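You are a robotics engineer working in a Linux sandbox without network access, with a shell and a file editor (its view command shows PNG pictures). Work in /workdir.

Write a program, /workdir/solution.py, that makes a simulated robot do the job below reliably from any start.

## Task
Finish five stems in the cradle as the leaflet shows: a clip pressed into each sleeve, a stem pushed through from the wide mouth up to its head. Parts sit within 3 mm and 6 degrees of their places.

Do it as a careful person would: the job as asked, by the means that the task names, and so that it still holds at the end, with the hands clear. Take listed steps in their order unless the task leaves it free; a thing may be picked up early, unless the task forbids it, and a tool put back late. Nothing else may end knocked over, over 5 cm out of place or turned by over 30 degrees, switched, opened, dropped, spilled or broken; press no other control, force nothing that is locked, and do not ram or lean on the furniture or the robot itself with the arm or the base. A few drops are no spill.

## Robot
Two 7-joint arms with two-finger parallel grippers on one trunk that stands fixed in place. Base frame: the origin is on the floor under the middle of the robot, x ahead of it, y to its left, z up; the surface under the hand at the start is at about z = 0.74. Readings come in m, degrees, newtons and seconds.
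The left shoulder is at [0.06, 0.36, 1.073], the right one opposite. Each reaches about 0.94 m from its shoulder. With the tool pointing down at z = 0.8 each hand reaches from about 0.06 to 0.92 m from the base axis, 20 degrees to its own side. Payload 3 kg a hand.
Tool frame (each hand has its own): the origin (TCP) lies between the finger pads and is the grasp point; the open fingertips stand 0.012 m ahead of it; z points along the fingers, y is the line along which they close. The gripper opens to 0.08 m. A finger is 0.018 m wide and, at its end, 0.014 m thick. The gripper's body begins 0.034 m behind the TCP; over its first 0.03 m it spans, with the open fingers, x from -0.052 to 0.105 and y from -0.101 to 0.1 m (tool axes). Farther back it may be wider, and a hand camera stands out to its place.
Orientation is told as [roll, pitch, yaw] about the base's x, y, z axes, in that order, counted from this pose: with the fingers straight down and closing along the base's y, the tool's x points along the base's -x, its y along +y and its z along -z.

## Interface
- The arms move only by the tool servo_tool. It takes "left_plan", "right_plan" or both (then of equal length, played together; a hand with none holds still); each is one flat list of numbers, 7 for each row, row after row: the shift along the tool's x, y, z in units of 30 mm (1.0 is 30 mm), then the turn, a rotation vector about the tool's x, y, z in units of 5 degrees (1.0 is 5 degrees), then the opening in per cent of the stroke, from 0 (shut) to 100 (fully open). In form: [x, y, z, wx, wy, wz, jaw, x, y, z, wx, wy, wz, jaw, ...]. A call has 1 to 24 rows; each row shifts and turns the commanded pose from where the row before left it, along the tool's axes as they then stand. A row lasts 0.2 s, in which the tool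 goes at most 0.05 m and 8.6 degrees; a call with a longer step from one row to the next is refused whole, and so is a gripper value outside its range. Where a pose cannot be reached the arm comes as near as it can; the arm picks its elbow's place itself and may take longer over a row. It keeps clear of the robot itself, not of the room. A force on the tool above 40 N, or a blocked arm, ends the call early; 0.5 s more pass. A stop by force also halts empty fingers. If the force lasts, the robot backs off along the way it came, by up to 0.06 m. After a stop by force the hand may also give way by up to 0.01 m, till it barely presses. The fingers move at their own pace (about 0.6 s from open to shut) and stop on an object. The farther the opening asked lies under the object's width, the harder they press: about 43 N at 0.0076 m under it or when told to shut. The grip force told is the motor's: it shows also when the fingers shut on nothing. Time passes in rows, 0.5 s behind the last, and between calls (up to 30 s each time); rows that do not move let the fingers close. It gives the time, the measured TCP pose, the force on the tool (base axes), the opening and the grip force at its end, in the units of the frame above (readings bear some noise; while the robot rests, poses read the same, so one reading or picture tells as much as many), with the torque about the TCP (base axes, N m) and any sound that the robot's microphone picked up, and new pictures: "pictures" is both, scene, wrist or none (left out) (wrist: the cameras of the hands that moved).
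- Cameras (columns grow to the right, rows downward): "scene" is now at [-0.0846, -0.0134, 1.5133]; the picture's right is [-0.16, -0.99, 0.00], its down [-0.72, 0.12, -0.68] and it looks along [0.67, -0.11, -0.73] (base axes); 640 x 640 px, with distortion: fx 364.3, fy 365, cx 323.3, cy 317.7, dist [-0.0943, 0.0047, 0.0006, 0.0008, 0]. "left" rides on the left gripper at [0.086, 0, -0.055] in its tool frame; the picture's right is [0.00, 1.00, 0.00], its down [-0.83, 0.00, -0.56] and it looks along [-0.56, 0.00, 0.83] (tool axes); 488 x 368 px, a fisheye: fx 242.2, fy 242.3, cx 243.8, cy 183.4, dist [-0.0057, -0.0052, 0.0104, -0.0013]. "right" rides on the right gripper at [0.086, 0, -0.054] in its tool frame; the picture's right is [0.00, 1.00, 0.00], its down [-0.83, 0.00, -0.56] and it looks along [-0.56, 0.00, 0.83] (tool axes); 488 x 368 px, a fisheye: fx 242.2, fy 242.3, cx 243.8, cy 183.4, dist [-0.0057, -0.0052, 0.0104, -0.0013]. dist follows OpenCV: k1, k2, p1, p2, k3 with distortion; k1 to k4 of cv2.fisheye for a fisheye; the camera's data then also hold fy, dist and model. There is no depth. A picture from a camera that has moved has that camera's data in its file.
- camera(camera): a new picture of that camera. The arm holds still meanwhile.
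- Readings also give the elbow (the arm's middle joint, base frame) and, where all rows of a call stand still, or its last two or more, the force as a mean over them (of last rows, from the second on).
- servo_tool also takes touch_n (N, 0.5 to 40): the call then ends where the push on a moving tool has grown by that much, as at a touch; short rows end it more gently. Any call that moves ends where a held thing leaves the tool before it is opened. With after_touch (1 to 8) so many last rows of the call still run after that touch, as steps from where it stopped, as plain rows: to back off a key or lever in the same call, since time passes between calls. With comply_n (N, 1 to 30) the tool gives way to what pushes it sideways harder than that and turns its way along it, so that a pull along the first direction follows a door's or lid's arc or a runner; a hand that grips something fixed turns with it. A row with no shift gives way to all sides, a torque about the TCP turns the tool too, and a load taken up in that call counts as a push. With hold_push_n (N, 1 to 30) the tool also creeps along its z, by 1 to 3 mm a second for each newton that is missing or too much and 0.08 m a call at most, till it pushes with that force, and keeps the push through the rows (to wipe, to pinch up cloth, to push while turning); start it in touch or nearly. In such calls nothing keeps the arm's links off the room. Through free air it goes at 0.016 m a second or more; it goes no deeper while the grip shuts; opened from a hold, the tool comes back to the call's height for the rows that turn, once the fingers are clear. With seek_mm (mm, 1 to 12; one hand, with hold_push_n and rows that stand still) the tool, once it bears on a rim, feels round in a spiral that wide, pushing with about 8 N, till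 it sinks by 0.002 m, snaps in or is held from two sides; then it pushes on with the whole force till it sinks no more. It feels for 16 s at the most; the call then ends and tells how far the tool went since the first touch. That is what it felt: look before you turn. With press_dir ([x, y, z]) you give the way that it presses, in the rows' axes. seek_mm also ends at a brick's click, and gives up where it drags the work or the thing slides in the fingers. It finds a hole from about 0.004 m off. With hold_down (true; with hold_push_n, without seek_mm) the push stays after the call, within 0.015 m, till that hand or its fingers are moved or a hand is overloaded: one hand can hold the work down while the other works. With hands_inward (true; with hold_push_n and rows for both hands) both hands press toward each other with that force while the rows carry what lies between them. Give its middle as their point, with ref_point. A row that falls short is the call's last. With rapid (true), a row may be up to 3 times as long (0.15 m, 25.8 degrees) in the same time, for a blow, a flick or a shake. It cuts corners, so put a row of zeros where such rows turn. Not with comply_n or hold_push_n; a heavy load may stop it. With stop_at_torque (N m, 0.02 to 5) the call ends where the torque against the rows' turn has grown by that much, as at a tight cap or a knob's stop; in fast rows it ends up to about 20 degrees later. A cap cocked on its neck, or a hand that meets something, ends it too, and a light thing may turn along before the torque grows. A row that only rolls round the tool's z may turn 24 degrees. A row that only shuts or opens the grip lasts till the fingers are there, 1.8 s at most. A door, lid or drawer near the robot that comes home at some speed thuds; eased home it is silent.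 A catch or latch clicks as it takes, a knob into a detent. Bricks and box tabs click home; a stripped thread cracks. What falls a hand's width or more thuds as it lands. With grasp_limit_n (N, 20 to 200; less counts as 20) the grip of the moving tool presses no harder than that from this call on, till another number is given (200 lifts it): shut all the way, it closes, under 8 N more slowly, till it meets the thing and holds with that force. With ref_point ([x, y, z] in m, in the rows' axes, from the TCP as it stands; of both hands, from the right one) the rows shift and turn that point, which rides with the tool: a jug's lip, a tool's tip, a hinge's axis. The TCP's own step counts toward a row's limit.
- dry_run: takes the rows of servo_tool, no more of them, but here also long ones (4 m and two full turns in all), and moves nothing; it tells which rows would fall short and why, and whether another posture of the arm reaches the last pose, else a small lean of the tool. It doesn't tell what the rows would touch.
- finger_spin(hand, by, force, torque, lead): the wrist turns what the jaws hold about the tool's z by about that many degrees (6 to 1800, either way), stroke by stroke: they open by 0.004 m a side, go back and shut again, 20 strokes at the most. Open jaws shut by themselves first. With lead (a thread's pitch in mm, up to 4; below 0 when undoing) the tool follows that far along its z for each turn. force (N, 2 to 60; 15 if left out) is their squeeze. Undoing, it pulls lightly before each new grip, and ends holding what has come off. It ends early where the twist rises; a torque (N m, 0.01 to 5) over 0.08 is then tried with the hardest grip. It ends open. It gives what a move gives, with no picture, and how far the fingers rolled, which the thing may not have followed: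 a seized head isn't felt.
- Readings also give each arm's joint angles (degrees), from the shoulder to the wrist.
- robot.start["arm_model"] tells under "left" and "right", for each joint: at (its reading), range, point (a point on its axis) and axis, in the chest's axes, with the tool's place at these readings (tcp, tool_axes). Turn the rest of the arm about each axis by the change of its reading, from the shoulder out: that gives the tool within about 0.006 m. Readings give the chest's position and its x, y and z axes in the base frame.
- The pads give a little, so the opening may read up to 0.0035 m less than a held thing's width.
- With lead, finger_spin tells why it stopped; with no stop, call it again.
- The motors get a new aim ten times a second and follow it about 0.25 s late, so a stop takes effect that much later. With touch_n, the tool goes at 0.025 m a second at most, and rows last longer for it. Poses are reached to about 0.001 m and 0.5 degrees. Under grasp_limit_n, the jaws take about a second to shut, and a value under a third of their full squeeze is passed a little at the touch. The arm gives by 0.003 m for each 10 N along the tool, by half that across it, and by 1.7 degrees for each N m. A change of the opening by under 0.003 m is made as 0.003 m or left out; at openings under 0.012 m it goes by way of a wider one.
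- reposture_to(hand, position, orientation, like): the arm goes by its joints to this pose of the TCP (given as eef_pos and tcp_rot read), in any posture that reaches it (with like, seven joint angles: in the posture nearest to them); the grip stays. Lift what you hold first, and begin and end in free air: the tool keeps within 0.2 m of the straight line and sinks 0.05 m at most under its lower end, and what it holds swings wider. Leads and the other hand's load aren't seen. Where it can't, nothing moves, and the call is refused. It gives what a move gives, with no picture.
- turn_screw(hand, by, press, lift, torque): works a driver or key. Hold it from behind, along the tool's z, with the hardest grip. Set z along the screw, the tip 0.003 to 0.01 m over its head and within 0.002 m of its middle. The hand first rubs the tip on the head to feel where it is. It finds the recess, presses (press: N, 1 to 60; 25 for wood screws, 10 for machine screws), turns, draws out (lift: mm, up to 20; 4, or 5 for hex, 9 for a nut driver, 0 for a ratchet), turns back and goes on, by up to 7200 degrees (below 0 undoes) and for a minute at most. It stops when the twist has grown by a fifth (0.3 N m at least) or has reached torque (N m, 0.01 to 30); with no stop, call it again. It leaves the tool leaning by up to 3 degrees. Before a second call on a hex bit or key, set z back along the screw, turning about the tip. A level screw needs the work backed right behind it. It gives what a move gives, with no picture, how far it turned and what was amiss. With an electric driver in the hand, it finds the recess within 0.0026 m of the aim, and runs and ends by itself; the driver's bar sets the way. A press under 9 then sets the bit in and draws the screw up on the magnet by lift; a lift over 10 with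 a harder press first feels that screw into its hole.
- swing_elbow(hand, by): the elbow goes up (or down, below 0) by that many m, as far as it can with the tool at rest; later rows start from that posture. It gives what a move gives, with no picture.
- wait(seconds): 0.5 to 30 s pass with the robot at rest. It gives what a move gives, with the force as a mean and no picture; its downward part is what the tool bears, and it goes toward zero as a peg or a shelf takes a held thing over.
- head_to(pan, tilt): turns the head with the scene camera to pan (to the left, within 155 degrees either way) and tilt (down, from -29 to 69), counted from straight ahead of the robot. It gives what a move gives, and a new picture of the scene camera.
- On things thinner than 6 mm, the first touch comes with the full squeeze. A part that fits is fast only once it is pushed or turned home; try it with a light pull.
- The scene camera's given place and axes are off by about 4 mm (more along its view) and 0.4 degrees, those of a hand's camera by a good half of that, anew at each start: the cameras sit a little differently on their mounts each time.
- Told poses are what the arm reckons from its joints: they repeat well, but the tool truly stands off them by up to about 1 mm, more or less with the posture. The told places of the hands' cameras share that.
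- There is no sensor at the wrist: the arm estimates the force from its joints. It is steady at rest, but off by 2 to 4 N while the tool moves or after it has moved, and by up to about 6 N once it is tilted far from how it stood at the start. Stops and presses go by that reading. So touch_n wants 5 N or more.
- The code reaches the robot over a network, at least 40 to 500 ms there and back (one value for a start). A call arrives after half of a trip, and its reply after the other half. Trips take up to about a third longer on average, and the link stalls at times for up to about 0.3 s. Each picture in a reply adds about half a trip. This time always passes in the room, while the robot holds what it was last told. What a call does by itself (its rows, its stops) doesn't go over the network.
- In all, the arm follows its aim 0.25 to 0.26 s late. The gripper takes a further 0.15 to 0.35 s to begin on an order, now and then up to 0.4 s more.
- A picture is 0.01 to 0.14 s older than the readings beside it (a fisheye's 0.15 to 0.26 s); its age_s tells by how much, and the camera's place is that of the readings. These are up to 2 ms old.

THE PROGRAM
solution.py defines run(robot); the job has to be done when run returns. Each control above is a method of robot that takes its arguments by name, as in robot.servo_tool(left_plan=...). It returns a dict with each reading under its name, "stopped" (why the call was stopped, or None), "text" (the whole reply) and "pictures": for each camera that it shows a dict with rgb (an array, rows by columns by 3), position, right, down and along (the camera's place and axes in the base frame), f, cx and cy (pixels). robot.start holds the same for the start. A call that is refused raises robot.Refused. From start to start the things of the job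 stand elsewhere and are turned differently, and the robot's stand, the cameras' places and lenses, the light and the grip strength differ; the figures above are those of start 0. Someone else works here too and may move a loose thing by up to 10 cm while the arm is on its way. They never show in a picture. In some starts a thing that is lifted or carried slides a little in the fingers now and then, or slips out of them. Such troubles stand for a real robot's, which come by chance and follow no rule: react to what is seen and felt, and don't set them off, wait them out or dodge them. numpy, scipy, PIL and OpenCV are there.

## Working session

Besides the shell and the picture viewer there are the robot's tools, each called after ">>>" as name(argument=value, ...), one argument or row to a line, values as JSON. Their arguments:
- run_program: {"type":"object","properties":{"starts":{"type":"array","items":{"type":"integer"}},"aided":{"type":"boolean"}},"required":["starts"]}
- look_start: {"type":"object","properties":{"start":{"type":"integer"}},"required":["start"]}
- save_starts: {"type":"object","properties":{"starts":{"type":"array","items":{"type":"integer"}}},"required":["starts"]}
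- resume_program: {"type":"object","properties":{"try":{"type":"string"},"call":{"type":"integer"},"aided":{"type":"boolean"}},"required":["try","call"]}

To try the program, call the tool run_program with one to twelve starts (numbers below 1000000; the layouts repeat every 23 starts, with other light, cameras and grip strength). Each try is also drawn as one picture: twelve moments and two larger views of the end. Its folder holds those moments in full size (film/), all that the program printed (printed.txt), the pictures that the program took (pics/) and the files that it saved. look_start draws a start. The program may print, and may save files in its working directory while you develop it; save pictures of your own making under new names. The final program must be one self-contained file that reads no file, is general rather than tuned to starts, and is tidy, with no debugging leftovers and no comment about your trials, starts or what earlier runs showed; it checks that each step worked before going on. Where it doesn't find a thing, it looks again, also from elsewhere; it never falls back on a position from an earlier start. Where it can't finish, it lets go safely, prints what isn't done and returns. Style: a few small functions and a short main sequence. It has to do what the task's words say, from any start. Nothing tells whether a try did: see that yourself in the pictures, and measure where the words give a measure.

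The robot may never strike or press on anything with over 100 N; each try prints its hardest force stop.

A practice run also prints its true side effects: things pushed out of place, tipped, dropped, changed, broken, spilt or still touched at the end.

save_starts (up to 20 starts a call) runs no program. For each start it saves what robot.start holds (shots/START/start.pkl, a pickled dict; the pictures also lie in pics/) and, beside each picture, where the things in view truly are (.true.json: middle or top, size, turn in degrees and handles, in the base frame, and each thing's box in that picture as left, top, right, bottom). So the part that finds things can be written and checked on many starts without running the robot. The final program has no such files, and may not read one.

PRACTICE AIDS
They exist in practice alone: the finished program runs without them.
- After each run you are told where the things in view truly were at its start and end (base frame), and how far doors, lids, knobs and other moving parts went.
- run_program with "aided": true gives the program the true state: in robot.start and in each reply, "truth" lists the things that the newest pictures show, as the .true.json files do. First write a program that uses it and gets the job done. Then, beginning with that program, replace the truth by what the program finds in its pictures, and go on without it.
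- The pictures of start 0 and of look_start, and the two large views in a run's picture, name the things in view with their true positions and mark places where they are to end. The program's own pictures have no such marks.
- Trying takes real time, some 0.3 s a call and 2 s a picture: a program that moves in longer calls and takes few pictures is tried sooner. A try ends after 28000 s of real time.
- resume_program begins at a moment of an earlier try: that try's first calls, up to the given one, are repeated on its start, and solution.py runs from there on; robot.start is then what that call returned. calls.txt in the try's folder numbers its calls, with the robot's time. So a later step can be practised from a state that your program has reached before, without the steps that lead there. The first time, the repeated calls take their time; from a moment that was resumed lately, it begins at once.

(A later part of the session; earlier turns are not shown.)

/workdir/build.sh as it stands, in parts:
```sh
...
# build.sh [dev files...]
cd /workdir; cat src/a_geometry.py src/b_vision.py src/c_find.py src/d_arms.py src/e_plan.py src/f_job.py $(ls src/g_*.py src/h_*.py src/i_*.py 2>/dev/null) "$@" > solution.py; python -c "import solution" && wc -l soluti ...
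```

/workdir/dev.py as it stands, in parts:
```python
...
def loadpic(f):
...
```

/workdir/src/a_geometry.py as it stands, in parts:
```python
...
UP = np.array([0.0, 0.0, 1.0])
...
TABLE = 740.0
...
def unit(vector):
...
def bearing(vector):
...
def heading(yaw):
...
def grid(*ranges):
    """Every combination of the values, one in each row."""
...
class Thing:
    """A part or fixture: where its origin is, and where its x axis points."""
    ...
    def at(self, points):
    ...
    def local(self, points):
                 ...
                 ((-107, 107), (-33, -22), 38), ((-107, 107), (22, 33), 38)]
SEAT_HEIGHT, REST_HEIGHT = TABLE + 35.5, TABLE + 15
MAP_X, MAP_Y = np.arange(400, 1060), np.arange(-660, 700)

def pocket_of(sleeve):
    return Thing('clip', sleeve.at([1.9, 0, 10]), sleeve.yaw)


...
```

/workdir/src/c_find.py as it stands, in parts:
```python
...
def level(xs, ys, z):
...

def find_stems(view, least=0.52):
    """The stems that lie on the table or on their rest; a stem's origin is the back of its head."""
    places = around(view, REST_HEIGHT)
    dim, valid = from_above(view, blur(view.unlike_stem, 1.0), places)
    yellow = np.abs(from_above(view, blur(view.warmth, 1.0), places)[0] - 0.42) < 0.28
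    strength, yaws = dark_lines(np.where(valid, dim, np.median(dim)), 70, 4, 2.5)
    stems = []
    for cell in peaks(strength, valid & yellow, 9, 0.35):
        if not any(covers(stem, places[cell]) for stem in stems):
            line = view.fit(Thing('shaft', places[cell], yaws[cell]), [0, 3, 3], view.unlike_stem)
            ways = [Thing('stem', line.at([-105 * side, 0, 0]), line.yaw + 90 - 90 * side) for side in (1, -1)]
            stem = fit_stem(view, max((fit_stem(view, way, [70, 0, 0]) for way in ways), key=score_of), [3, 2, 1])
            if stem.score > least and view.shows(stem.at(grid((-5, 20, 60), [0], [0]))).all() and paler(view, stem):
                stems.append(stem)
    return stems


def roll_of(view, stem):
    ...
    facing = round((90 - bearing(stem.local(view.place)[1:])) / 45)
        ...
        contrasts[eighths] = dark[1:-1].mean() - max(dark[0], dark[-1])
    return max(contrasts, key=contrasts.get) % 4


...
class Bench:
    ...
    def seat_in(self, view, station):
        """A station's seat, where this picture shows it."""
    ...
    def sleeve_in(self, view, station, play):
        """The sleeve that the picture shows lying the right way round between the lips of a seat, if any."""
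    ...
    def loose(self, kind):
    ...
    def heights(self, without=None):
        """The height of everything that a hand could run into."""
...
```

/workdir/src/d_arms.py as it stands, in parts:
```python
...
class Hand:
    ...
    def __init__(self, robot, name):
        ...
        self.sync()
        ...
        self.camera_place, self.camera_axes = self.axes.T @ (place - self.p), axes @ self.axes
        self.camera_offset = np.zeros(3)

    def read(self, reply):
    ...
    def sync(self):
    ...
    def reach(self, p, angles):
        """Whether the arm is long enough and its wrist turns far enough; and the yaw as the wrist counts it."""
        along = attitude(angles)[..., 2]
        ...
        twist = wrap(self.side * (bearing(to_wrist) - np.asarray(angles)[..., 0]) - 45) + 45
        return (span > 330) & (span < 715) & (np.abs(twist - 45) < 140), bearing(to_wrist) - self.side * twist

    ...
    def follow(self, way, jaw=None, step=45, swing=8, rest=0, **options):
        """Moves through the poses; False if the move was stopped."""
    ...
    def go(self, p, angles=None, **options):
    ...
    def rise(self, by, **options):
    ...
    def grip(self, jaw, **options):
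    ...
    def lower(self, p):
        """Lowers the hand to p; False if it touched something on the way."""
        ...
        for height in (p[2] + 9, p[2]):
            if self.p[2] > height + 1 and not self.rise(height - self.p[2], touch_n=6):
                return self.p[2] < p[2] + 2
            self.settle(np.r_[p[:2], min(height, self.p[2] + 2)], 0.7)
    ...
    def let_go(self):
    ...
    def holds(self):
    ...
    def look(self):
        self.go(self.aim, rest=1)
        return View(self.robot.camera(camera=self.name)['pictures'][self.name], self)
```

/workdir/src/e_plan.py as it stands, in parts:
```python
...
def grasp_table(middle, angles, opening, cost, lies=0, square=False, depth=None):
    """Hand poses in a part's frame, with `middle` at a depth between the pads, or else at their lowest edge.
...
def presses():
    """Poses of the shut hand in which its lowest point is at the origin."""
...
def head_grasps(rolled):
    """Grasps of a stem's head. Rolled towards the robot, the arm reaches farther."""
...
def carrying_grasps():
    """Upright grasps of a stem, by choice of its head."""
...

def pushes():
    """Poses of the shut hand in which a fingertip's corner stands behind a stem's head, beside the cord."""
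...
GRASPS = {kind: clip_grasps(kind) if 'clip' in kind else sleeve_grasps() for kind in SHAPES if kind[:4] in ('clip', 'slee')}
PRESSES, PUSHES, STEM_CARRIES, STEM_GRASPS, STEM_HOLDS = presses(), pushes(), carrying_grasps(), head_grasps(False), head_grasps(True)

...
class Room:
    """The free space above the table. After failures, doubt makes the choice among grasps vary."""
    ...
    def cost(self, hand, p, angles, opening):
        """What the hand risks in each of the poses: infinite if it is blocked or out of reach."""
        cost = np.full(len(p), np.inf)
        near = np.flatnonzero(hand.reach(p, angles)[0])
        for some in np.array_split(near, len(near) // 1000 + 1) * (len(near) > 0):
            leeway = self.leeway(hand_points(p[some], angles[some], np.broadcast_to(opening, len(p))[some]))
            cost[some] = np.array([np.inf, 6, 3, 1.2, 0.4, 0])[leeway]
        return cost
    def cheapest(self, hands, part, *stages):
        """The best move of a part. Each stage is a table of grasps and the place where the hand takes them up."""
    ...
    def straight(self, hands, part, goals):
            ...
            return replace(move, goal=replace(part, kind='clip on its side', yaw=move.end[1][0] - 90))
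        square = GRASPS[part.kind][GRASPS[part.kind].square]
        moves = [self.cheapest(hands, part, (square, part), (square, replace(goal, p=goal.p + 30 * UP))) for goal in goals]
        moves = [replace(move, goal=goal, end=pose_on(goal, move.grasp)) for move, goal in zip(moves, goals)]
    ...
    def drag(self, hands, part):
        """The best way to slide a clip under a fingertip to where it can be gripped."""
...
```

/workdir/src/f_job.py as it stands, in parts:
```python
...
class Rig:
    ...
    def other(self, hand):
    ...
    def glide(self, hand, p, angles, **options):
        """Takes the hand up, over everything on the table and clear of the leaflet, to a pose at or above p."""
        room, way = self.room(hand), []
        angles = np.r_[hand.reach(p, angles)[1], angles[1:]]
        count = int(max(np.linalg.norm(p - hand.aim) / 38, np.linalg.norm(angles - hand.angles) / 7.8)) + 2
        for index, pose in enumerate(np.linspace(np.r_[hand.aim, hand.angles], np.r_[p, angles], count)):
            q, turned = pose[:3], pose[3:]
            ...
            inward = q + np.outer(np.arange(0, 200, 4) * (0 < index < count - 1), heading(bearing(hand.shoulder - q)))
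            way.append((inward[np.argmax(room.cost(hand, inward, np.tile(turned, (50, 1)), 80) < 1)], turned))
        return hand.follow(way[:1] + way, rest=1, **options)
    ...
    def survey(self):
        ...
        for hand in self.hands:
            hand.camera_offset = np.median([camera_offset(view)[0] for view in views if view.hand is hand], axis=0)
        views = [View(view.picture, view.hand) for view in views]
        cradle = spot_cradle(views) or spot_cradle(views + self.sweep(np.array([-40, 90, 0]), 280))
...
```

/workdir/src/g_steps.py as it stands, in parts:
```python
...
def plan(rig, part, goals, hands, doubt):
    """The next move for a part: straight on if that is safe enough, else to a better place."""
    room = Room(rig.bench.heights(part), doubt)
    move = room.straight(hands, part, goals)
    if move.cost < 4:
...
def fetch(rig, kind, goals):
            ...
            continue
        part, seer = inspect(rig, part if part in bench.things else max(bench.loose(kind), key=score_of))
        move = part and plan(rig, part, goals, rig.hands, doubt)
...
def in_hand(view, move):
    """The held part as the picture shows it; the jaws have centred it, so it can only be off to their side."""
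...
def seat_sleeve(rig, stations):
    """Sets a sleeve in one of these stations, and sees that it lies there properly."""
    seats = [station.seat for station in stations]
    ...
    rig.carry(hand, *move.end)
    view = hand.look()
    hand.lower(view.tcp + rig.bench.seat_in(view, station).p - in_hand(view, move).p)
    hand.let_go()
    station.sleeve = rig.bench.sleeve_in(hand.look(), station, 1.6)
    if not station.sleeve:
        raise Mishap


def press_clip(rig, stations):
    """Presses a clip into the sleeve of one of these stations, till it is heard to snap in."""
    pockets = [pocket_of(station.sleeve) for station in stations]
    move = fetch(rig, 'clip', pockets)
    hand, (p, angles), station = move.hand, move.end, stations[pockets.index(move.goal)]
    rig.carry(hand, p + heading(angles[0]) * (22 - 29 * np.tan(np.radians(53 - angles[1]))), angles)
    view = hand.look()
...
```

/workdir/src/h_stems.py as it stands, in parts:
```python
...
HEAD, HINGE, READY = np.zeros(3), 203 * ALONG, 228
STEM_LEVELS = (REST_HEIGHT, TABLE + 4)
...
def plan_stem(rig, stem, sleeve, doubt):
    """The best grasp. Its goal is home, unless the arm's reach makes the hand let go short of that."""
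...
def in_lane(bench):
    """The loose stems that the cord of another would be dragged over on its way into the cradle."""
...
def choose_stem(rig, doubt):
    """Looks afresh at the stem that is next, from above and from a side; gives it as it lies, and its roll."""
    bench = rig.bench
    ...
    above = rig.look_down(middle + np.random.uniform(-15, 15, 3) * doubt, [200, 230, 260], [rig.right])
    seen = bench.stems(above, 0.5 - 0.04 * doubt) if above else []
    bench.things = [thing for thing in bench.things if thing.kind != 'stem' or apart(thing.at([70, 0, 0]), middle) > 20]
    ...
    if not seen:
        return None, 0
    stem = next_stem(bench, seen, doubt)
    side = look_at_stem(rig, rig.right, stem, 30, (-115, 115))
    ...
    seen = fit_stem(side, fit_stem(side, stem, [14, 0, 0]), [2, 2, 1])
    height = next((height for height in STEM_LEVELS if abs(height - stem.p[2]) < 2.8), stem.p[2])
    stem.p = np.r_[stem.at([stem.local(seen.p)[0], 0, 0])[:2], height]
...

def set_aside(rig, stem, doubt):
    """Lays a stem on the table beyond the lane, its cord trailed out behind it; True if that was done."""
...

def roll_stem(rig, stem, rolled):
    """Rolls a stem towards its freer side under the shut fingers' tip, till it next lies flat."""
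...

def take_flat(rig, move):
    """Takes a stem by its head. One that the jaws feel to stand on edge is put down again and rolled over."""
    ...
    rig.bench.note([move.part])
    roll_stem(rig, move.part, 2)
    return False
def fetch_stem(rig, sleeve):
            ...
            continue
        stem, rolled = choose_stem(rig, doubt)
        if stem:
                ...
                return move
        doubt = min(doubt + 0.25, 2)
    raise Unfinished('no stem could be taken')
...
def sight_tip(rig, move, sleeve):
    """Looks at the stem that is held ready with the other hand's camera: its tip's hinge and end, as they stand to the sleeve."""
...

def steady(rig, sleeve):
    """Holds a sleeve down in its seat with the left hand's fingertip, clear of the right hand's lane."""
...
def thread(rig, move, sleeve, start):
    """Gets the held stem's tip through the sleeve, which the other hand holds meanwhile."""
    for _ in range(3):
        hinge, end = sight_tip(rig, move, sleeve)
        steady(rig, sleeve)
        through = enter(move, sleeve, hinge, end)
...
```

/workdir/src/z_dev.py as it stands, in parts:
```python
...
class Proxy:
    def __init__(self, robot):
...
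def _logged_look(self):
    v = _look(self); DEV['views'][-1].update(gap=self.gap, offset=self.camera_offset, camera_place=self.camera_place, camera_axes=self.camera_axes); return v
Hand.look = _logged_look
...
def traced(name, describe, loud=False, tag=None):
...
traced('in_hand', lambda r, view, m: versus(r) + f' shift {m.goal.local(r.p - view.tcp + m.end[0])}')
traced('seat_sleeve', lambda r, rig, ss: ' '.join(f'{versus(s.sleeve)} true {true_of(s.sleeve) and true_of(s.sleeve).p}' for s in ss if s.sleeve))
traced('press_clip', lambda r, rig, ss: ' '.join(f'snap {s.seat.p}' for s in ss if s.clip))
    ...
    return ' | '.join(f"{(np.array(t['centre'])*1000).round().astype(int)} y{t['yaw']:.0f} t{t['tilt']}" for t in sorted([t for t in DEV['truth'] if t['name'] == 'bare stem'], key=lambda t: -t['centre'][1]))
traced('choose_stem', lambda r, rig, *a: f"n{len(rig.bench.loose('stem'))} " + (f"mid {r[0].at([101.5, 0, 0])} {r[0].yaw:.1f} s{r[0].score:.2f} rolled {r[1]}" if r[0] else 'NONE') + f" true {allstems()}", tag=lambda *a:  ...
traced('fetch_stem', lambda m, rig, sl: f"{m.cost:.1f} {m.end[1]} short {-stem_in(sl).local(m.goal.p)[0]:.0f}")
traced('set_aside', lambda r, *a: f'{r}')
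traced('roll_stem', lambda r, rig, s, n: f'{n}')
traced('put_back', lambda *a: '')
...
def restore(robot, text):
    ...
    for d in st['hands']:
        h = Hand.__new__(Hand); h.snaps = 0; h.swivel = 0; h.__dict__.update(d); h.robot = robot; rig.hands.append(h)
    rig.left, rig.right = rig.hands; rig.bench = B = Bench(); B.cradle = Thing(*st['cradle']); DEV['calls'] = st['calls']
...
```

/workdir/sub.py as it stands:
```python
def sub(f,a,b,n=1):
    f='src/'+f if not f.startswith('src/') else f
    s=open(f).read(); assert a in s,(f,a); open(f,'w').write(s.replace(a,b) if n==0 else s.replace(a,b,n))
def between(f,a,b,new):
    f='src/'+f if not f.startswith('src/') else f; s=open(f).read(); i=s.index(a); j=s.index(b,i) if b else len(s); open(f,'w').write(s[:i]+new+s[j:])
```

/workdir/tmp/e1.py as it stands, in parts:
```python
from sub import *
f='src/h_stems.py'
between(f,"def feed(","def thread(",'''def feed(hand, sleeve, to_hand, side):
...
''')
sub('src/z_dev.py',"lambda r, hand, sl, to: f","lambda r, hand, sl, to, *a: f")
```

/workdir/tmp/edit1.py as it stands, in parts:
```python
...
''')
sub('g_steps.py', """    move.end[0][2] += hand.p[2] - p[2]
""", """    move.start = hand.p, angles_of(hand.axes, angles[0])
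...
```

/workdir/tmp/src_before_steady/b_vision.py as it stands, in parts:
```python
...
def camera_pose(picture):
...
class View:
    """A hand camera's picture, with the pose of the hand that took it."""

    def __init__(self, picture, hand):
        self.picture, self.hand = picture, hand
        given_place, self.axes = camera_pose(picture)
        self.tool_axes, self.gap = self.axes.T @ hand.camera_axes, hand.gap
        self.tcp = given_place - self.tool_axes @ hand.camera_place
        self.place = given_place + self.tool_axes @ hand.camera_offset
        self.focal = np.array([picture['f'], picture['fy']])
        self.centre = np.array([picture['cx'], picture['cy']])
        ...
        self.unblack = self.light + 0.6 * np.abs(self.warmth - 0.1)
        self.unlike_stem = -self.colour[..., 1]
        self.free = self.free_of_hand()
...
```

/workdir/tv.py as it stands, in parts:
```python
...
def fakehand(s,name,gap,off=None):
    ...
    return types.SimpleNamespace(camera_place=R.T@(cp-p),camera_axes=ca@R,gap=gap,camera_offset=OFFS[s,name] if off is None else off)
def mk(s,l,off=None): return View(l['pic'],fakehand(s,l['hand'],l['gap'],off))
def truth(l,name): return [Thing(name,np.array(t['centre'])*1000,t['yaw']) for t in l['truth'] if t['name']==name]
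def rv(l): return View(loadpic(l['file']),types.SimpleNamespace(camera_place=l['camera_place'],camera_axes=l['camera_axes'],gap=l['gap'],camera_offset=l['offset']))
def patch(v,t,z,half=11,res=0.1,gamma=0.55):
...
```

```bash
cd /workdir && cp -r src tmp/src_041 && cat > tmp/e2.py <<'EOF'
from sub import *
# --- camera frame
sub('b_vision.py','''    def __init__(self, picture, hand):
        self.picture, self.hand = picture, hand
        given_place, self.axes = camera_pose(picture)
        self.tool_axes, self.gap = self.axes.T @ hand.camera_axes, hand.gap
        self.tcp = given_place - self.tool_axes @ hand.camera_place
        self.place = given_place + self.tool_axes @ hand.camera_offset
''','''    def __init__(self, picture, hand, tcp):
        self.picture, self.hand, self.tcp, self.gap = picture, hand, tcp, hand.gap
        self.axes = camera_pose(picture)[1]
        self.tool_axes = self.axes.T @ hand.camera_axes
        self.place = tcp + self.tool_axes @ hand.camera_place
''')
sub('b_vision.py',"self.unlike_stem = -self.colour[..., 1]","self.unlike_stem = -self.colour[..., 1] - np.minimum(self.colour[..., 1] - self.colour[..., 0], 0)")
sub('d_arms.py',"        self.camera_offset = np.zeros(3)\n","")
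sub('d_arms.py',"['pictures'][self.name], self)","['pictures'][self.name], self, self.p)")
sub('f_job.py',"hand.camera_offset = np.median(","hand.camera_place += np.median(")
sub('f_job.py',"View(view.picture, view.hand)","View(view.picture, view.hand, view.tcp)")
sub('c_find.py',"least=0.52","least=0.57",0)
sub('c_find.py','''    return max(contrasts, key=contrasts.get) % 4''','''    return max(contrasts, key=contrasts.get) % 4''')
# --- reach
sub('d_arms.py','''        """Whether the arm is long enough and its wrist turns far enough; and the yaw as the wrist counts it."""''',
'''        """How a pose strains the arm (infinitely, if it is too far or the wrist cannot turn so), and the yaw as the wrist counts it."""''')
sub('d_arms.py','''        return (span > 330) & (span < 715) & (np.abs(twist - 45) < 140), bearing(to_wrist) - self.side * twist''',
'''        possible = (span > 330) & (span < 714.5) & (np.abs(twist - 45) < 140)
        return np.where(possible, (np.maximum(span - 706, 0) / 6) ** 2, np.inf), bearing(to_wrist) - self.side * twist''')
sub('e_plan.py','''        cost = np.full(len(p), np.inf)
        near = np.flatnonzero(hand.reach(p, angles)[0])''','''        cost = hand.reach(p, angles)[0]
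        near = np.flatnonzero(cost < np.inf)''')
sub('e_plan.py',"cost[some] = np.array([np.inf","cost[some] += np.array([np.inf")
sub('e_plan.py','''        square = GRASPS[part.kind][GRASPS[part.kind].square]
        moves = [self.cheapest(hands, part, (square, part), (square, replace(goal, p=goal.p + 30 * UP))) for goal in goals]''',
'''        square, shut = [GRASPS[part.kind][GRASPS[part.kind].square] for _ in range(2)]
        shut.opening = 0
        moves = [self.cheapest(hands, part, (square, part), (shut, replace(goal, p=goal.p + 5 * UP))) for goal in goals]''')
# --- glide
sub('f_job.py','''        room, way = self.room(hand), []
''','''        room, way = self.room(hand), []
        if np.linalg.norm(hand.aim - hand.p) > 2.5:
            hand.sync()
''')
sub('f_job.py',"room.cost(hand, inward, np.tile(turned, (50, 1)), 80) < 1)","room.cost(hand, inward, np.tile(turned, (50, 1)), 80) < 1.1)")
sub('d_arms.py','''            if self.p[2] > height + 1 and not self.rise(height - self.p[2], touch_n=6):
                return self.p[2] < p[2] + 2''','''            if not any(self.p[2] < height + 1 or self.rise(height - self.p[2], touch_n=6) for _ in range(2)):
                return self.p[2] < p[2] + 2''')
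# --- sleeves
sub('g_steps.py','''    room = Room(rig.bench.heights(part), doubt)
    move = room.straight''','''    heights = rig.bench.heights(part)
    if on_block(part):
        heights[heights == POSTS] -= 8
    room = Room(heights, doubt)
    move = room.straight''')
sub('g_steps.py',"max(bench.loose(kind), key=score_of))","max(bench.loose(kind), key=lambda part: part.score + on_block(part)))")
sub('a_geometry.py',"SEAT_HEIGHT, REST_HEIGHT = TABLE + 35.5, TABLE + 15","SEAT_HEIGHT, POSTS, REST_HEIGHT = TABLE + 35.5, TABLE + 38, TABLE + 15")
sub('a_geometry.py','''def pocket_of(''','''def on_block(part):
    return part.p[2] > TABLE + 30


def pocket_of(''')
between('g_steps.py','''    view = hand.look()
    hand.lower(view.tcp + rig''','def press_clip','''    view = hand.look()
    p = hand.p + rig.bench.seat_in(view, station).p - in_hand(view, move).p
    for play in (1.2, 1.4, 2):
        if hand.lower(p) and not hand.holds():
            hand.grip(0)
        hand.let_go()
        station.sleeve = rig.bench.sleeve_in(hand.look(), station, play)
        if station.sleeve:
            return
        hand.grip(80)
    raise Mishap


''')
sub('g_steps.py','''"""Sets a sleeve in one of these stations, and sees that it lies there properly."""''','''"""Sets a sleeve in one of these stations. Till it is seen to lie between the lips, the jaws centre it anew."""''')
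# --- stems
sub('e_plan.py','''def pushes():''','''def combs():
    """Poses of the open hand astride a stem's shaft, just behind the tip's hinge."""
    yaw, lean = grid((0, 180), range(-20, 41, 10)).T
    return grasp_table(np.array([180, 0, 0]), np.c_[yaw, lean, 0 * yaw], 26.0, abs(lean) / 20, depth=5 + 0 * yaw)


def pushes():''')
sub('e_plan.py',"PRESSES, PUSHES, STEM_CARRIES, STEM_GRASPS, STEM_HOLDS = presses(), pushes(), carrying_grasps(), head_grasps(False), head_grasps(True)",
"PRESSES, PUSHES, COMBS = presses(), pushes(), combs()\nSTEM_CARRIES, STEM_GRASPS, STEM_HOLDS = carrying_grasps(), head_grasps(False), head_grasps(True)")
f='h_stems.py'
sub(f,"gives it as it lies, and its roll.","gives it, and whether it lies level.")
sub(f,"0.5 - 0.04 * doubt","0.55 - 0.05 * doubt")
sub(f,"        return None, 0\n","        return None, False\n")
between(f,"    height = next((height for height in STEM_LEVELS","def set_aside",'''    height = min(STEM_LEVELS, key=lambda height: abs(height - stem.p[2]))
    if seen.score < 0.35 or abs(height - stem.p[2]) > 2.8:
        stem.p[2] = max(stem.p[2] - 3 * doubt * np.random.random(), TABLE + 4)
        return stem, False
    stem.p = np.r_[stem.at([stem.local(seen.p)[0], 0, 0])[:2], height]
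    return stem, True


''')
between(f,"        stem, rolled = choose_stem(rig, doubt)","        doubt = min(doubt + 0.25",'''        stem, lies_level = choose_stem(rig, doubt)
        if stem:
            move, crowded = plan_stem(rig, stem, sleeve, doubt), set(in_lane(bench)) - {stem}
            if crowded or move.cost == np.inf or not lies_level:
                doubt *= not set_aside(rig, stem, doubt)
            elif take_flat(rig, move):
                return move
''')
between(f,"def roll_stem","def take_flat",'''def roll_stem(rig, stem):
    """Rolls a stem a quarter turn towards its freer side, under the shut fingers' tip."""
    level_tip = PRESSES[PRESSES.cost == 0]
    others = [stem.local(other.p)[1] for other in rig.bench.loose('stem') if other is not stem]
    travel = 11 if min(others, key=abs, default=1) < 0 else -11
    stages = [(level_tip, replace(stem, p=stem.at([85, aside, 2.5]))) for aside in (-travel / 4, travel * 3 / 4)]
    move = Room(rig.bench.heights(stem)).cheapest([rig.right], stem, *stages)
    if move.cost < np.inf:
        drag(rig, replace(move, goal=stem))


''')
sub(f,"roll_stem(rig, move.part, 2)","roll_stem(rig, move.part)")
sub(f,'''def steady(rig, sleeve):''','''def comb_tip(rig, move, sleeve, hinge):
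    """Straightens the held stem's folded tip: in the nearest lane, it is drawn back between the other hand's pads."""
    hand, start, forward = move.hand, move.hand.aim, heading(sleeve.yaw)
    shift = rig.bench.stations[-1].seat.p - sleeve.p
    stem = Thing('stem', hinge + shift - HINGE[0] * forward, sleeve.yaw)
    p, angles = Room(rig.bench.heights()).cheapest([rig.left], stem, (COMBS, stem)).start
    rig.left.rise(25)
    if hand.go(start + shift, step=15, rest=1) and rig.travel(rig.left, p, angles, jaw=26) and rig.left.lower(p):
        rig.left.grip(9)
        hand.go(hand.aim - 50 * forward, step=4, touch_n=7)
    rig.left.grip(26)
    rig.left.rise(30, step=10)
    hand.follow([(start - 50 * forward, hand.angles), (start, hand.angles)], step=15, rest=1)


def steady(rig, sleeve):''')
sub(f,'''    for _ in range(3):
        hinge, end = sight_tip(rig, move, sleeve)
''','''    for attempt in range(4):
        hinge, end = sight_tip(rig, move, sleeve)
        if attempt < 3 and unit(end - hinge) @ heading(sleeve.yaw) < 0.78:
            comb_tip(rig, move, sleeve, hinge)
            continue
''')
# --- dev
f='z_dev.py'
sub(f,"update(gap=self.gap, offset=self.camera_offset, camera_place=self.camera_place,","update(gap=self.gap, tcp=self.p, offset=np.zeros(3), camera_place=self.camera_place.copy(),")
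sub(f,"rolled {r[1]}","level {r[1]}")
sub(f,"traced('roll_stem', lambda r, rig, s, n: f'{n}')","traced('roll_stem', lambda *a: '', loud=True)\ntraced('comb_tip', lambda *a: '', loud=True)")
sub(f,"h.__dict__.update(d); h.robot = robot;","h.__dict__.update(d); h.camera_place = h.camera_place + h.__dict__.pop('camera_offset', 0); h.robot = robot;")
sub(f,"traced('seat_sleeve', lambda r, rig, ss:","traced('seat_sleeve', lambda r, rig, ss: str([s.seat.p[1].round(1) for s in ss[:1]]) + ")
EOF
PYTHONPATH=. python tmp/e2.py && python - <<'EOF'
s=open('/workdir/tv.py').read()
s=s.replace("def mk(s,l,off=None): return View(l['pic'],fakehand(s,l['hand'],l['gap'],off))","""def _view(pic,h,tcp=None):
    place,axes=camera_pose(pic)
    if tcp is None: tcp=place-axes.T@h.camera_axes@h.camera_place
    h.camera_place=h.camera_place+h.camera_offset
    return View(pic,h,tcp)
def mk(s,l,off=None): return _view(l['pic'],fakehand(s,l['hand'],l['gap'],off))""")
s=s.replace("def rv(l): return View(loadpic(l['file']),types.SimpleNamespace(camera_place=l['camera_place'],camera_axes=l['camera_axes'],gap=l['gap'],camera_offset=l['offset']))","def rv(l): return _view(loadpic(l['file']),types.SimpleNamespace(camera_place=l['camera_place'],camera_axes=l['camera_axes'],gap=l['gap'],camera_offset=l['offset']),l.get('tcp'))")
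open('/workdir/tv.py','w').write(s)
EOF
./build.sh src/z_dev.py; grep -n "reach(\|roll_of\|view.tcp" solution.py | cut -c1-170; cat t30.py
```

```text
1671 solution.py
385:def roll_of(view, stem):
580:    def reach(self, p, angles):
834:        cost = hand.reach(p, angles)[0]
930:        angles = np.r_[hand.reach(p, angles)[1], angles[1:]]
968:                    + abs(hand.reach(poses, angles)[1] - hand.angles[0]) / 120 + apart(hand.aim, p) / 300)
997:        views = [View(view.picture, view.hand, view.tcp) for view in views]
1107:    held = replace(move.goal, p=move.goal.p + view.tcp - move.end[0])
1139:        hand.settle(view.tcp + target - held.p + 3 * UP, 0.45)
1266:    angles[0] = hand.reach(p, angles)[1]
1322:    turned, height = np.r_[hand.reach(p, angles)[1], angles[1:]], max(p[2], hand.aim[2]) + 18
1437:                return stem, -stem_in(seen).local(stem.p)[0], roll_of(view, stem) == 0
1596:traced('in_hand', lambda r, view, m: versus(r) + f' shift {m.goal.local(r.p - view.tcp + m.end[0])}')
import solution as S, pickle, types, numpy as np, glob
from solution import *
for run,cp in (('030_start14',467),('030_start0',408),('030_start6',435)):
    s=int(run.split('start')[1])
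    robot=types.SimpleNamespace(start=pickle.load(open(f'shots/{s}/start.pkl','rb')))
    rig=restore(robot,open(f'runs/{run}/cp_{cp}.txt').read())
    for st in rig.bench.stations:
        sleeve=st.sleeve
        heights=rig.bench.heights()
        paint(heights, sleeve.at(grid((-400, -100), (-130, 130), [400])))
        move = Room(heights).cheapest([rig.left], sleeve, (PRESSES, replace(sleeve, p=sleeve.at([2, 0, 19]))))
        print(run,sleeve.p,round(move.cost,1),move.start)
        st.stem=True
for off in (0,50,100,150):
    B=rig.bench; 
    for x in (860,815,770,725,680):
        sl=Thing('sleeve',np.array([x,-67+off,775.5]),90)
        out=[]
        for z in (755,744):
            stem=Thing('stem',np.array([660,-67+off-435,z]),0.0)
            fake=types.SimpleNamespace(right=rig.right,bench=types.SimpleNamespace(heights=lambda s: np.full_like(B.fixed,740)))
            m=plan_stem(fake,stem,sl,0); out.append((round(m.cost,1),m.end[1],round(-stem_in(sl).local(m.goal.p)[0])))
        print(off,x,out)
```

```bash
cd /workdir && wc -l src/*.py && cat build.sh && ls runs | tail -8
```

```text
   122 src/a_geometry.py
   135 src/b_vision.py
   127 src/base.py
   127 src/base_old.py
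   294 src/c_find.py
   119 src/d_arms.py
   222 src/e_plan.py
   112 src/f_job.py
   173 src/g_steps.py
   320 src/h_stems.py
    40 src/i_main.py
    45 src/survey_exp.py
    17 src/x1.py
    14 src/x2.py
    11 src/x3.py
    19 src/x4.py
    35 src/x5.py
   134 src/z_dev.py
  2066 total
#!/bin/bash
# build.sh [dev files...]
cd /workdir; cat src/a_geometry.py src/b_vision.py src/c_find.py src/d_arms.py src/e_plan.py src/f_job.py $(ls src/g_*.py src/h_*.py src/i_*.py 2>/dev/null) "$@" > solution.py; python -c "import solution" && wc -l solution.py
037_start14
038_start14
039_start14
040_start14
041_start10
041_start2
041_start4
041_start7
```

```bash
cd /workdir && cat src/a_geometry.py src/b_vision.py
```

```text
import contextlib
import itertools
from dataclasses import dataclass, replace

import cv2
import numpy as np
from scipy.ndimage import distance_transform_edt, maximum_filter, minimum_filter
from scipy.spatial.transform import Rotation

UP = np.array([0.0, 0.0, 1.0])
FINGERS_DOWN = np.diag([-1.0, 1.0, -1.0])
TABLE = 740.0


# ---------------------------------------------------------------- geometry

def turn(axes, angles):
    return Rotation.from_euler(axes, angles, degrees=True).as_matrix()


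def attitude(angles):
    """Tool axes for (yaw, lean, roll). A positive lean raises the camera's side of the hand."""
    return turn('ZXY', np.asarray(angles, float)[..., [0, 2, 1]]) @ FINGERS_DOWN


def angles_of(axes, rough_yaw):
    yaw, roll, lean = Rotation.from_matrix(axes @ FINGERS_DOWN).as_euler('ZXY', degrees=True)
    return np.array([rough_yaw + wrap(yaw - rough_yaw), lean, roll])


def unit(vector):
    return vector / np.linalg.norm(vector, axis=-1, keepdims=True)


def wrap(angle):
    return (angle + 180) % 360 - 180


def bearing(vector):
    return np.degrees(np.arctan2(vector[..., 1], vector[..., 0]))


def heading(yaw):
    return np.stack([np.cos(np.radians(yaw)), np.sin(np.radians(yaw)), np.zeros_like(yaw)], axis=-1)


def apart(a, b):
    """The distance between places as seen from above."""
    return np.linalg.norm(np.subtract(a, b)[..., :2], axis=-1)


def grid(*ranges):
    """Every combination of the values, one in each row."""
    return np.array(list(itertools.product(*ranges)), float)


def rod(start, end, radius):
    """The corners of a cylinder along x."""
    ring = [heading(a)[:2] * radius for a in range(0, 360, 20)]
    return np.array([[x, y, z] for x in (start, end) for y, z in ring])


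@dataclass(eq=False)
class Thing:
    """A part or fixture: where its origin is, and where its x axis points."""
    kind: str
    p: np.ndarray
    yaw: float
    score: float = 0.0

    def at(self, points):
        return self.p + np.asarray(points, float) @ turn('z', self.yaw).T

    def local(self, points):
        return (points - self.p) @ turn('z', self.yaw)


# ---------------------------------------------------------------- the parts and the cradle

SHAPES = {
    'sleeve': [rod(-34, -8, 8), rod(-8, 34, 7.4), grid((-5.5, 9.5), (-5.5, 5.5), (0, 8.5))]
              + [grid((x - 0.9, x + 0.9), (-11.5, 11.5), (-1.5, 0.5)) for x in (-8.4, 10.6, 15.2)],
    'clip': [grid((-5.8, 5.8), (-3.8, 3.8), (-2.5, 2.5))],
    'clip face down': [grid((-5.8, 5.8), (-3.8, 3.8), (-2.5, 2.5))],
    'clip on its side': [grid((-5.8, 5.8), (-2.5, 2.5), (-3.8, 3.8))],
    'stem': [grid((0, 15), (-5.75, 5.75), (-4, 4)), rod(15, 26, 4), rod(26, 203, 3.25)],
    'shaft': [rod(-60, 60, 3.25)],
    'tip': [rod(0, 9, 2.7), rod(9, 15, 1.6), rod(15, 22, 2.5)],
    'bar': [grid((-90, 90), (-18, 18), (0, 4)), grid((-90, 90), (-5, 5), (0, 12))],
}
STRIP = (38.0, 112.5)
CRADLE_BLOCKS = [((-116, 116), (-41, 149), 8), ((-113, 113), (-38, 38), 30), ((-113, 113), (112.5, 132), 27),
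                 ((-107, 107), (-33, -22), 38), ((-107, 107), (22, 33), 38)]
SEAT_HEIGHT, POSTS, REST_HEIGHT = TABLE + 35.5, TABLE + 38, TABLE + 15
MAP_X, MAP_Y = np.arange(400, 1060), np.arange(-660, 700)


def on_block(part):
    return part.p[2] > TABLE + 30


def pocket_of(sleeve):
    return Thing('clip', sleeve.at([1.9, 0, 10]), sleeve.yaw)


def stem_in(sleeve, short=0, higher=0):
    """A stem on a sleeve's axis, short of home by so much."""
    return Thing('stem', sleeve.at([-49.5 - short, 0, higher]), sleeve.yaw)


@dataclass(eq=False)
class Station:
    """A seat of the cradle, and what has been put together in it."""
    seat: Thing
    sleeve: Thing = None
    clip: bool = False
    stem: bool = False

    def parts(self):
        if not self.sleeve:
            return []
        return [self.sleeve] + [pocket_of(self.sleeve)] * self.clip + [stem_in(self.sleeve)] * self.stem


# ---------------------------------------------------------------- pictures

PAD_BIAS = np.array([3.05, -0.03, -2.01])


def finger_solids(gap):
    """Pads and links of both fingers, in the tool's axes."""
    sections = [(12, 0, 14), (-6, 0, 15), (-20, 12, 28), (-34, 12, 28)]
    rings = [grid((-9, 9), (gap / 2 + inner, gap / 2 + outer), [z]) for z, inner, outer in sections]
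    return [np.vstack(pair) * [1, side, 1] for pair in zip(rings, rings[1:]) for side in (1, -1)]


def sample(image, pixels):
    flat = np.asarray(pixels, np.float32).reshape(-1, pixels.shape[-2], 2)
    values = cv2.remap(image, flat, None, cv2.INTER_LINEAR, borderMode=cv2.BORDER_REPLICATE)
    return values.reshape(pixels.shape[:-1] + image.shape[2:])


def blur(image, sigma):
    return cv2.GaussianBlur(image, (0, 0), sigma)


def camera_pose(picture):
    return np.array(picture['position']) * 1000, np.array([picture[key] for key in ('right', 'down', 'along')])


class View:
    """A hand camera's picture, with the pose of the hand that took it."""

    def __init__(self, picture, hand, tcp):
        self.picture, self.hand, self.tcp, self.gap = picture, hand, tcp, hand.gap
        self.axes = camera_pose(picture)[1]
        self.tool_axes = self.axes.T @ hand.camera_axes
        self.place = tcp + self.tool_axes @ hand.camera_place
        self.focal = np.array([picture['f'], picture['fy']])
        self.centre = np.array([picture['cx'], picture['cy']])
        self.lens = np.r_[picture['dist'][::-1], 1.0]
        self.colour = np.log(blur(picture['rgb'].astype(np.float32), 0.5) + 10)
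        self.light = self.colour.max(axis=2)
        self.warmth = self.colour[..., 0] - self.colour[..., 2]
        self.unblack = self.light + 0.6 * np.abs(self.warmth - 0.1)
        self.unlike_stem = -self.colour[..., 1] - np.minimum(self.colour[..., 1] - self.colour[..., 0], 0)
        self.free = self.free_of_hand()

    def project(self, points):
        d = (points - self.place) @ self.axes.T
        radius = np.hypot(d[..., 0], d[..., 1]) + 1e-9
        angle = np.arctan2(radius, d[..., 2])
        scale = angle * np.polyval(self.lens, angle ** 2) / radius
        return d[..., :2] * scale[..., None] * self.focal + self.centre

    def from_tool(self, points):
        return self.tcp + points @ self.tool_axes.T

    def free_of_hand(self):
        mask = np.zeros(self.light.shape, np.uint8)
        cv2.circle(mask, self.centre.astype(int).tolist(), int(self.focal[0]), 1, -1)
        mask[[0, -1]] = 0
        body = [grid((-21, 21), (y, y + 20), (-34, -60)) for y in range(-100, 100, 20)]
        for solid in finger_solids(self.gap) + body:
            hull = cv2.convexHull(self.project(self.from_tool(solid)).round().astype(np.int32))
            cv2.fillConvexPoly(mask, hull, 0)
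        return cv2.erode(mask, np.ones((3, 3)))

    def shows(self, points):
        return sample(self.free, self.project(points)) > 0

    def outline(self, solids, spacing):
        """Visible points on the outline of convex solids, and the outward normals in the picture."""
        pixels = [self.project(solid).astype(np.float32) for solid in solids]
        hulls = [cv2.convexHull(corners, returnPoints=False).ravel() for corners in pixels]
        points, normals = [], []
        for solid, corners, hull in zip(solids, pixels, hulls):
            for a, b in zip(hull, np.roll(hull, -1)):
                count = max(round(np.linalg.norm(solid[b] - solid[a]) / spacing), 1)
                along = corners[b] - corners[a]
                if np.linalg.norm(along) > 0.8:
                    points += list(solid[a] + np.outer((np.arange(count) + 0.5) / count, solid[b] - solid[a]))
                    normals += [np.array([along[1], -along[0]]) / np.linalg.norm(along)] * count
        points, normals = np.array(points), np.array(normals)
        beside = self.project(points) + normals
        keep = self.shows(points)
        for corners, hull in zip(pixels, hulls):
            keep &= [cv2.pointPolygonTest(corners[hull], pixel, False) < 0 for pixel in beside.tolist()]
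        return points[keep], normals[keep]

    def align(self, image, points, normals, motions, reach):
        """How far along each motion the edges fit the image's outward rises best, and how well."""
        if len(points) < 6:
            return np.zeros(len(motions)), 0.0
        motions = np.array([np.broadcast_to(motion, points.shape) for motion in motions])
        per_pixel = 1 / np.linalg.norm(self.project(points + motions) - self.project(points), axis=2).mean(axis=1)
        counts = np.ceil(np.divide(reach, 1.5 * per_pixel))
        stages = [(grid(*[np.arange(-n, n + 1) for n in counts]) * 1.5, 1.2, 1.8)]
        stages += [(grid(*[range(-2, 3) if n else [0] for n in counts]) * step, 0.6, 1.1) for step in (0.6, 0.25, 0.1)]
        best = np.zeros(len(motions))
        for steps, sigma, width in stages:
            trials, smooth = best + steps * per_pixel, blur(image, sigma)
            pixels = self.project(points + np.tensordot(trials, motions, 1))
            rise = sample(smooth, pixels + normals * width) - sample(smooth, pixels - normals * width)
            scores = np.tanh(rise / 0.6).mean(axis=1)
            best = trials[scores.argmax()]
        return best, scores.max()

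    def slide(self, image, thing, points, normals, reach):
        """The thing, shifted and turned on its level to where its edges fit best."""
        motions = [heading(thing.yaw), heading(thing.yaw + 90), np.cross(UP, points - thing.p) * np.pi / 180]
        (x, y, spin), score = self.align(image, points, normals, motions, reach)
        return replace(thing, p=thing.at([x, y, 0]), yaw=wrap(thing.yaw + spin), score=score)

    def fit(self, thing, reach, image=None):
        """Fits the outline of a thing that is lower in the image than its ground: by default, blacker."""
        solids = [thing.at(solid) for solid in SHAPES[thing.kind]]
        return self.slide(self.unblack if image is None else image, thing, *self.outline(solids, 1.0), reach)


def camera_offset(view):
    """How far the camera sits from its given place, from the edges of the open pads."""
    points, outward = [], []
    for side in (1, -1):
        edges = [((8, 8.1, -5), (7.9, 8.1, 9.9), (0, 1, 0)), ((-8, 6.9, -5), (8, 6.7, -5), (0, 1, 0)),
                 ((-8, 1, -5), (-8, 6.9, -5), (0, 0, -1)), ((7.9, 2, 9.9), (7.9, 8.1, 9.9), (0, 0, 1))]
        for start, end, away in edges:
            line = (np.linspace(start, end, 16)[2:-2] + [0, view.gap / 2, 0]) * [1, side, 1]
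            pixels = view.project(view.from_tool(line))
            normal = np.gradient(pixels, axis=0)[:, ::-1] * [1, -1]
            beyond = view.project(view.from_tool(line + np.multiply(away, [1, side, 1]) * 0.1)) - pixels
            normal *= np.sign((normal * beyond).sum(axis=1, keepdims=True))
            points.append(line + PAD_BIAS)
            outward.append(normal / np.linalg.norm(normal, axis=1, keepdims=True))
    shift, score = view.align(view.light, view.from_tool(np.vstack(points)), np.vstack(outward),
                              view.tool_axes.T, [7, 6, 7])
    return -shift, score
```

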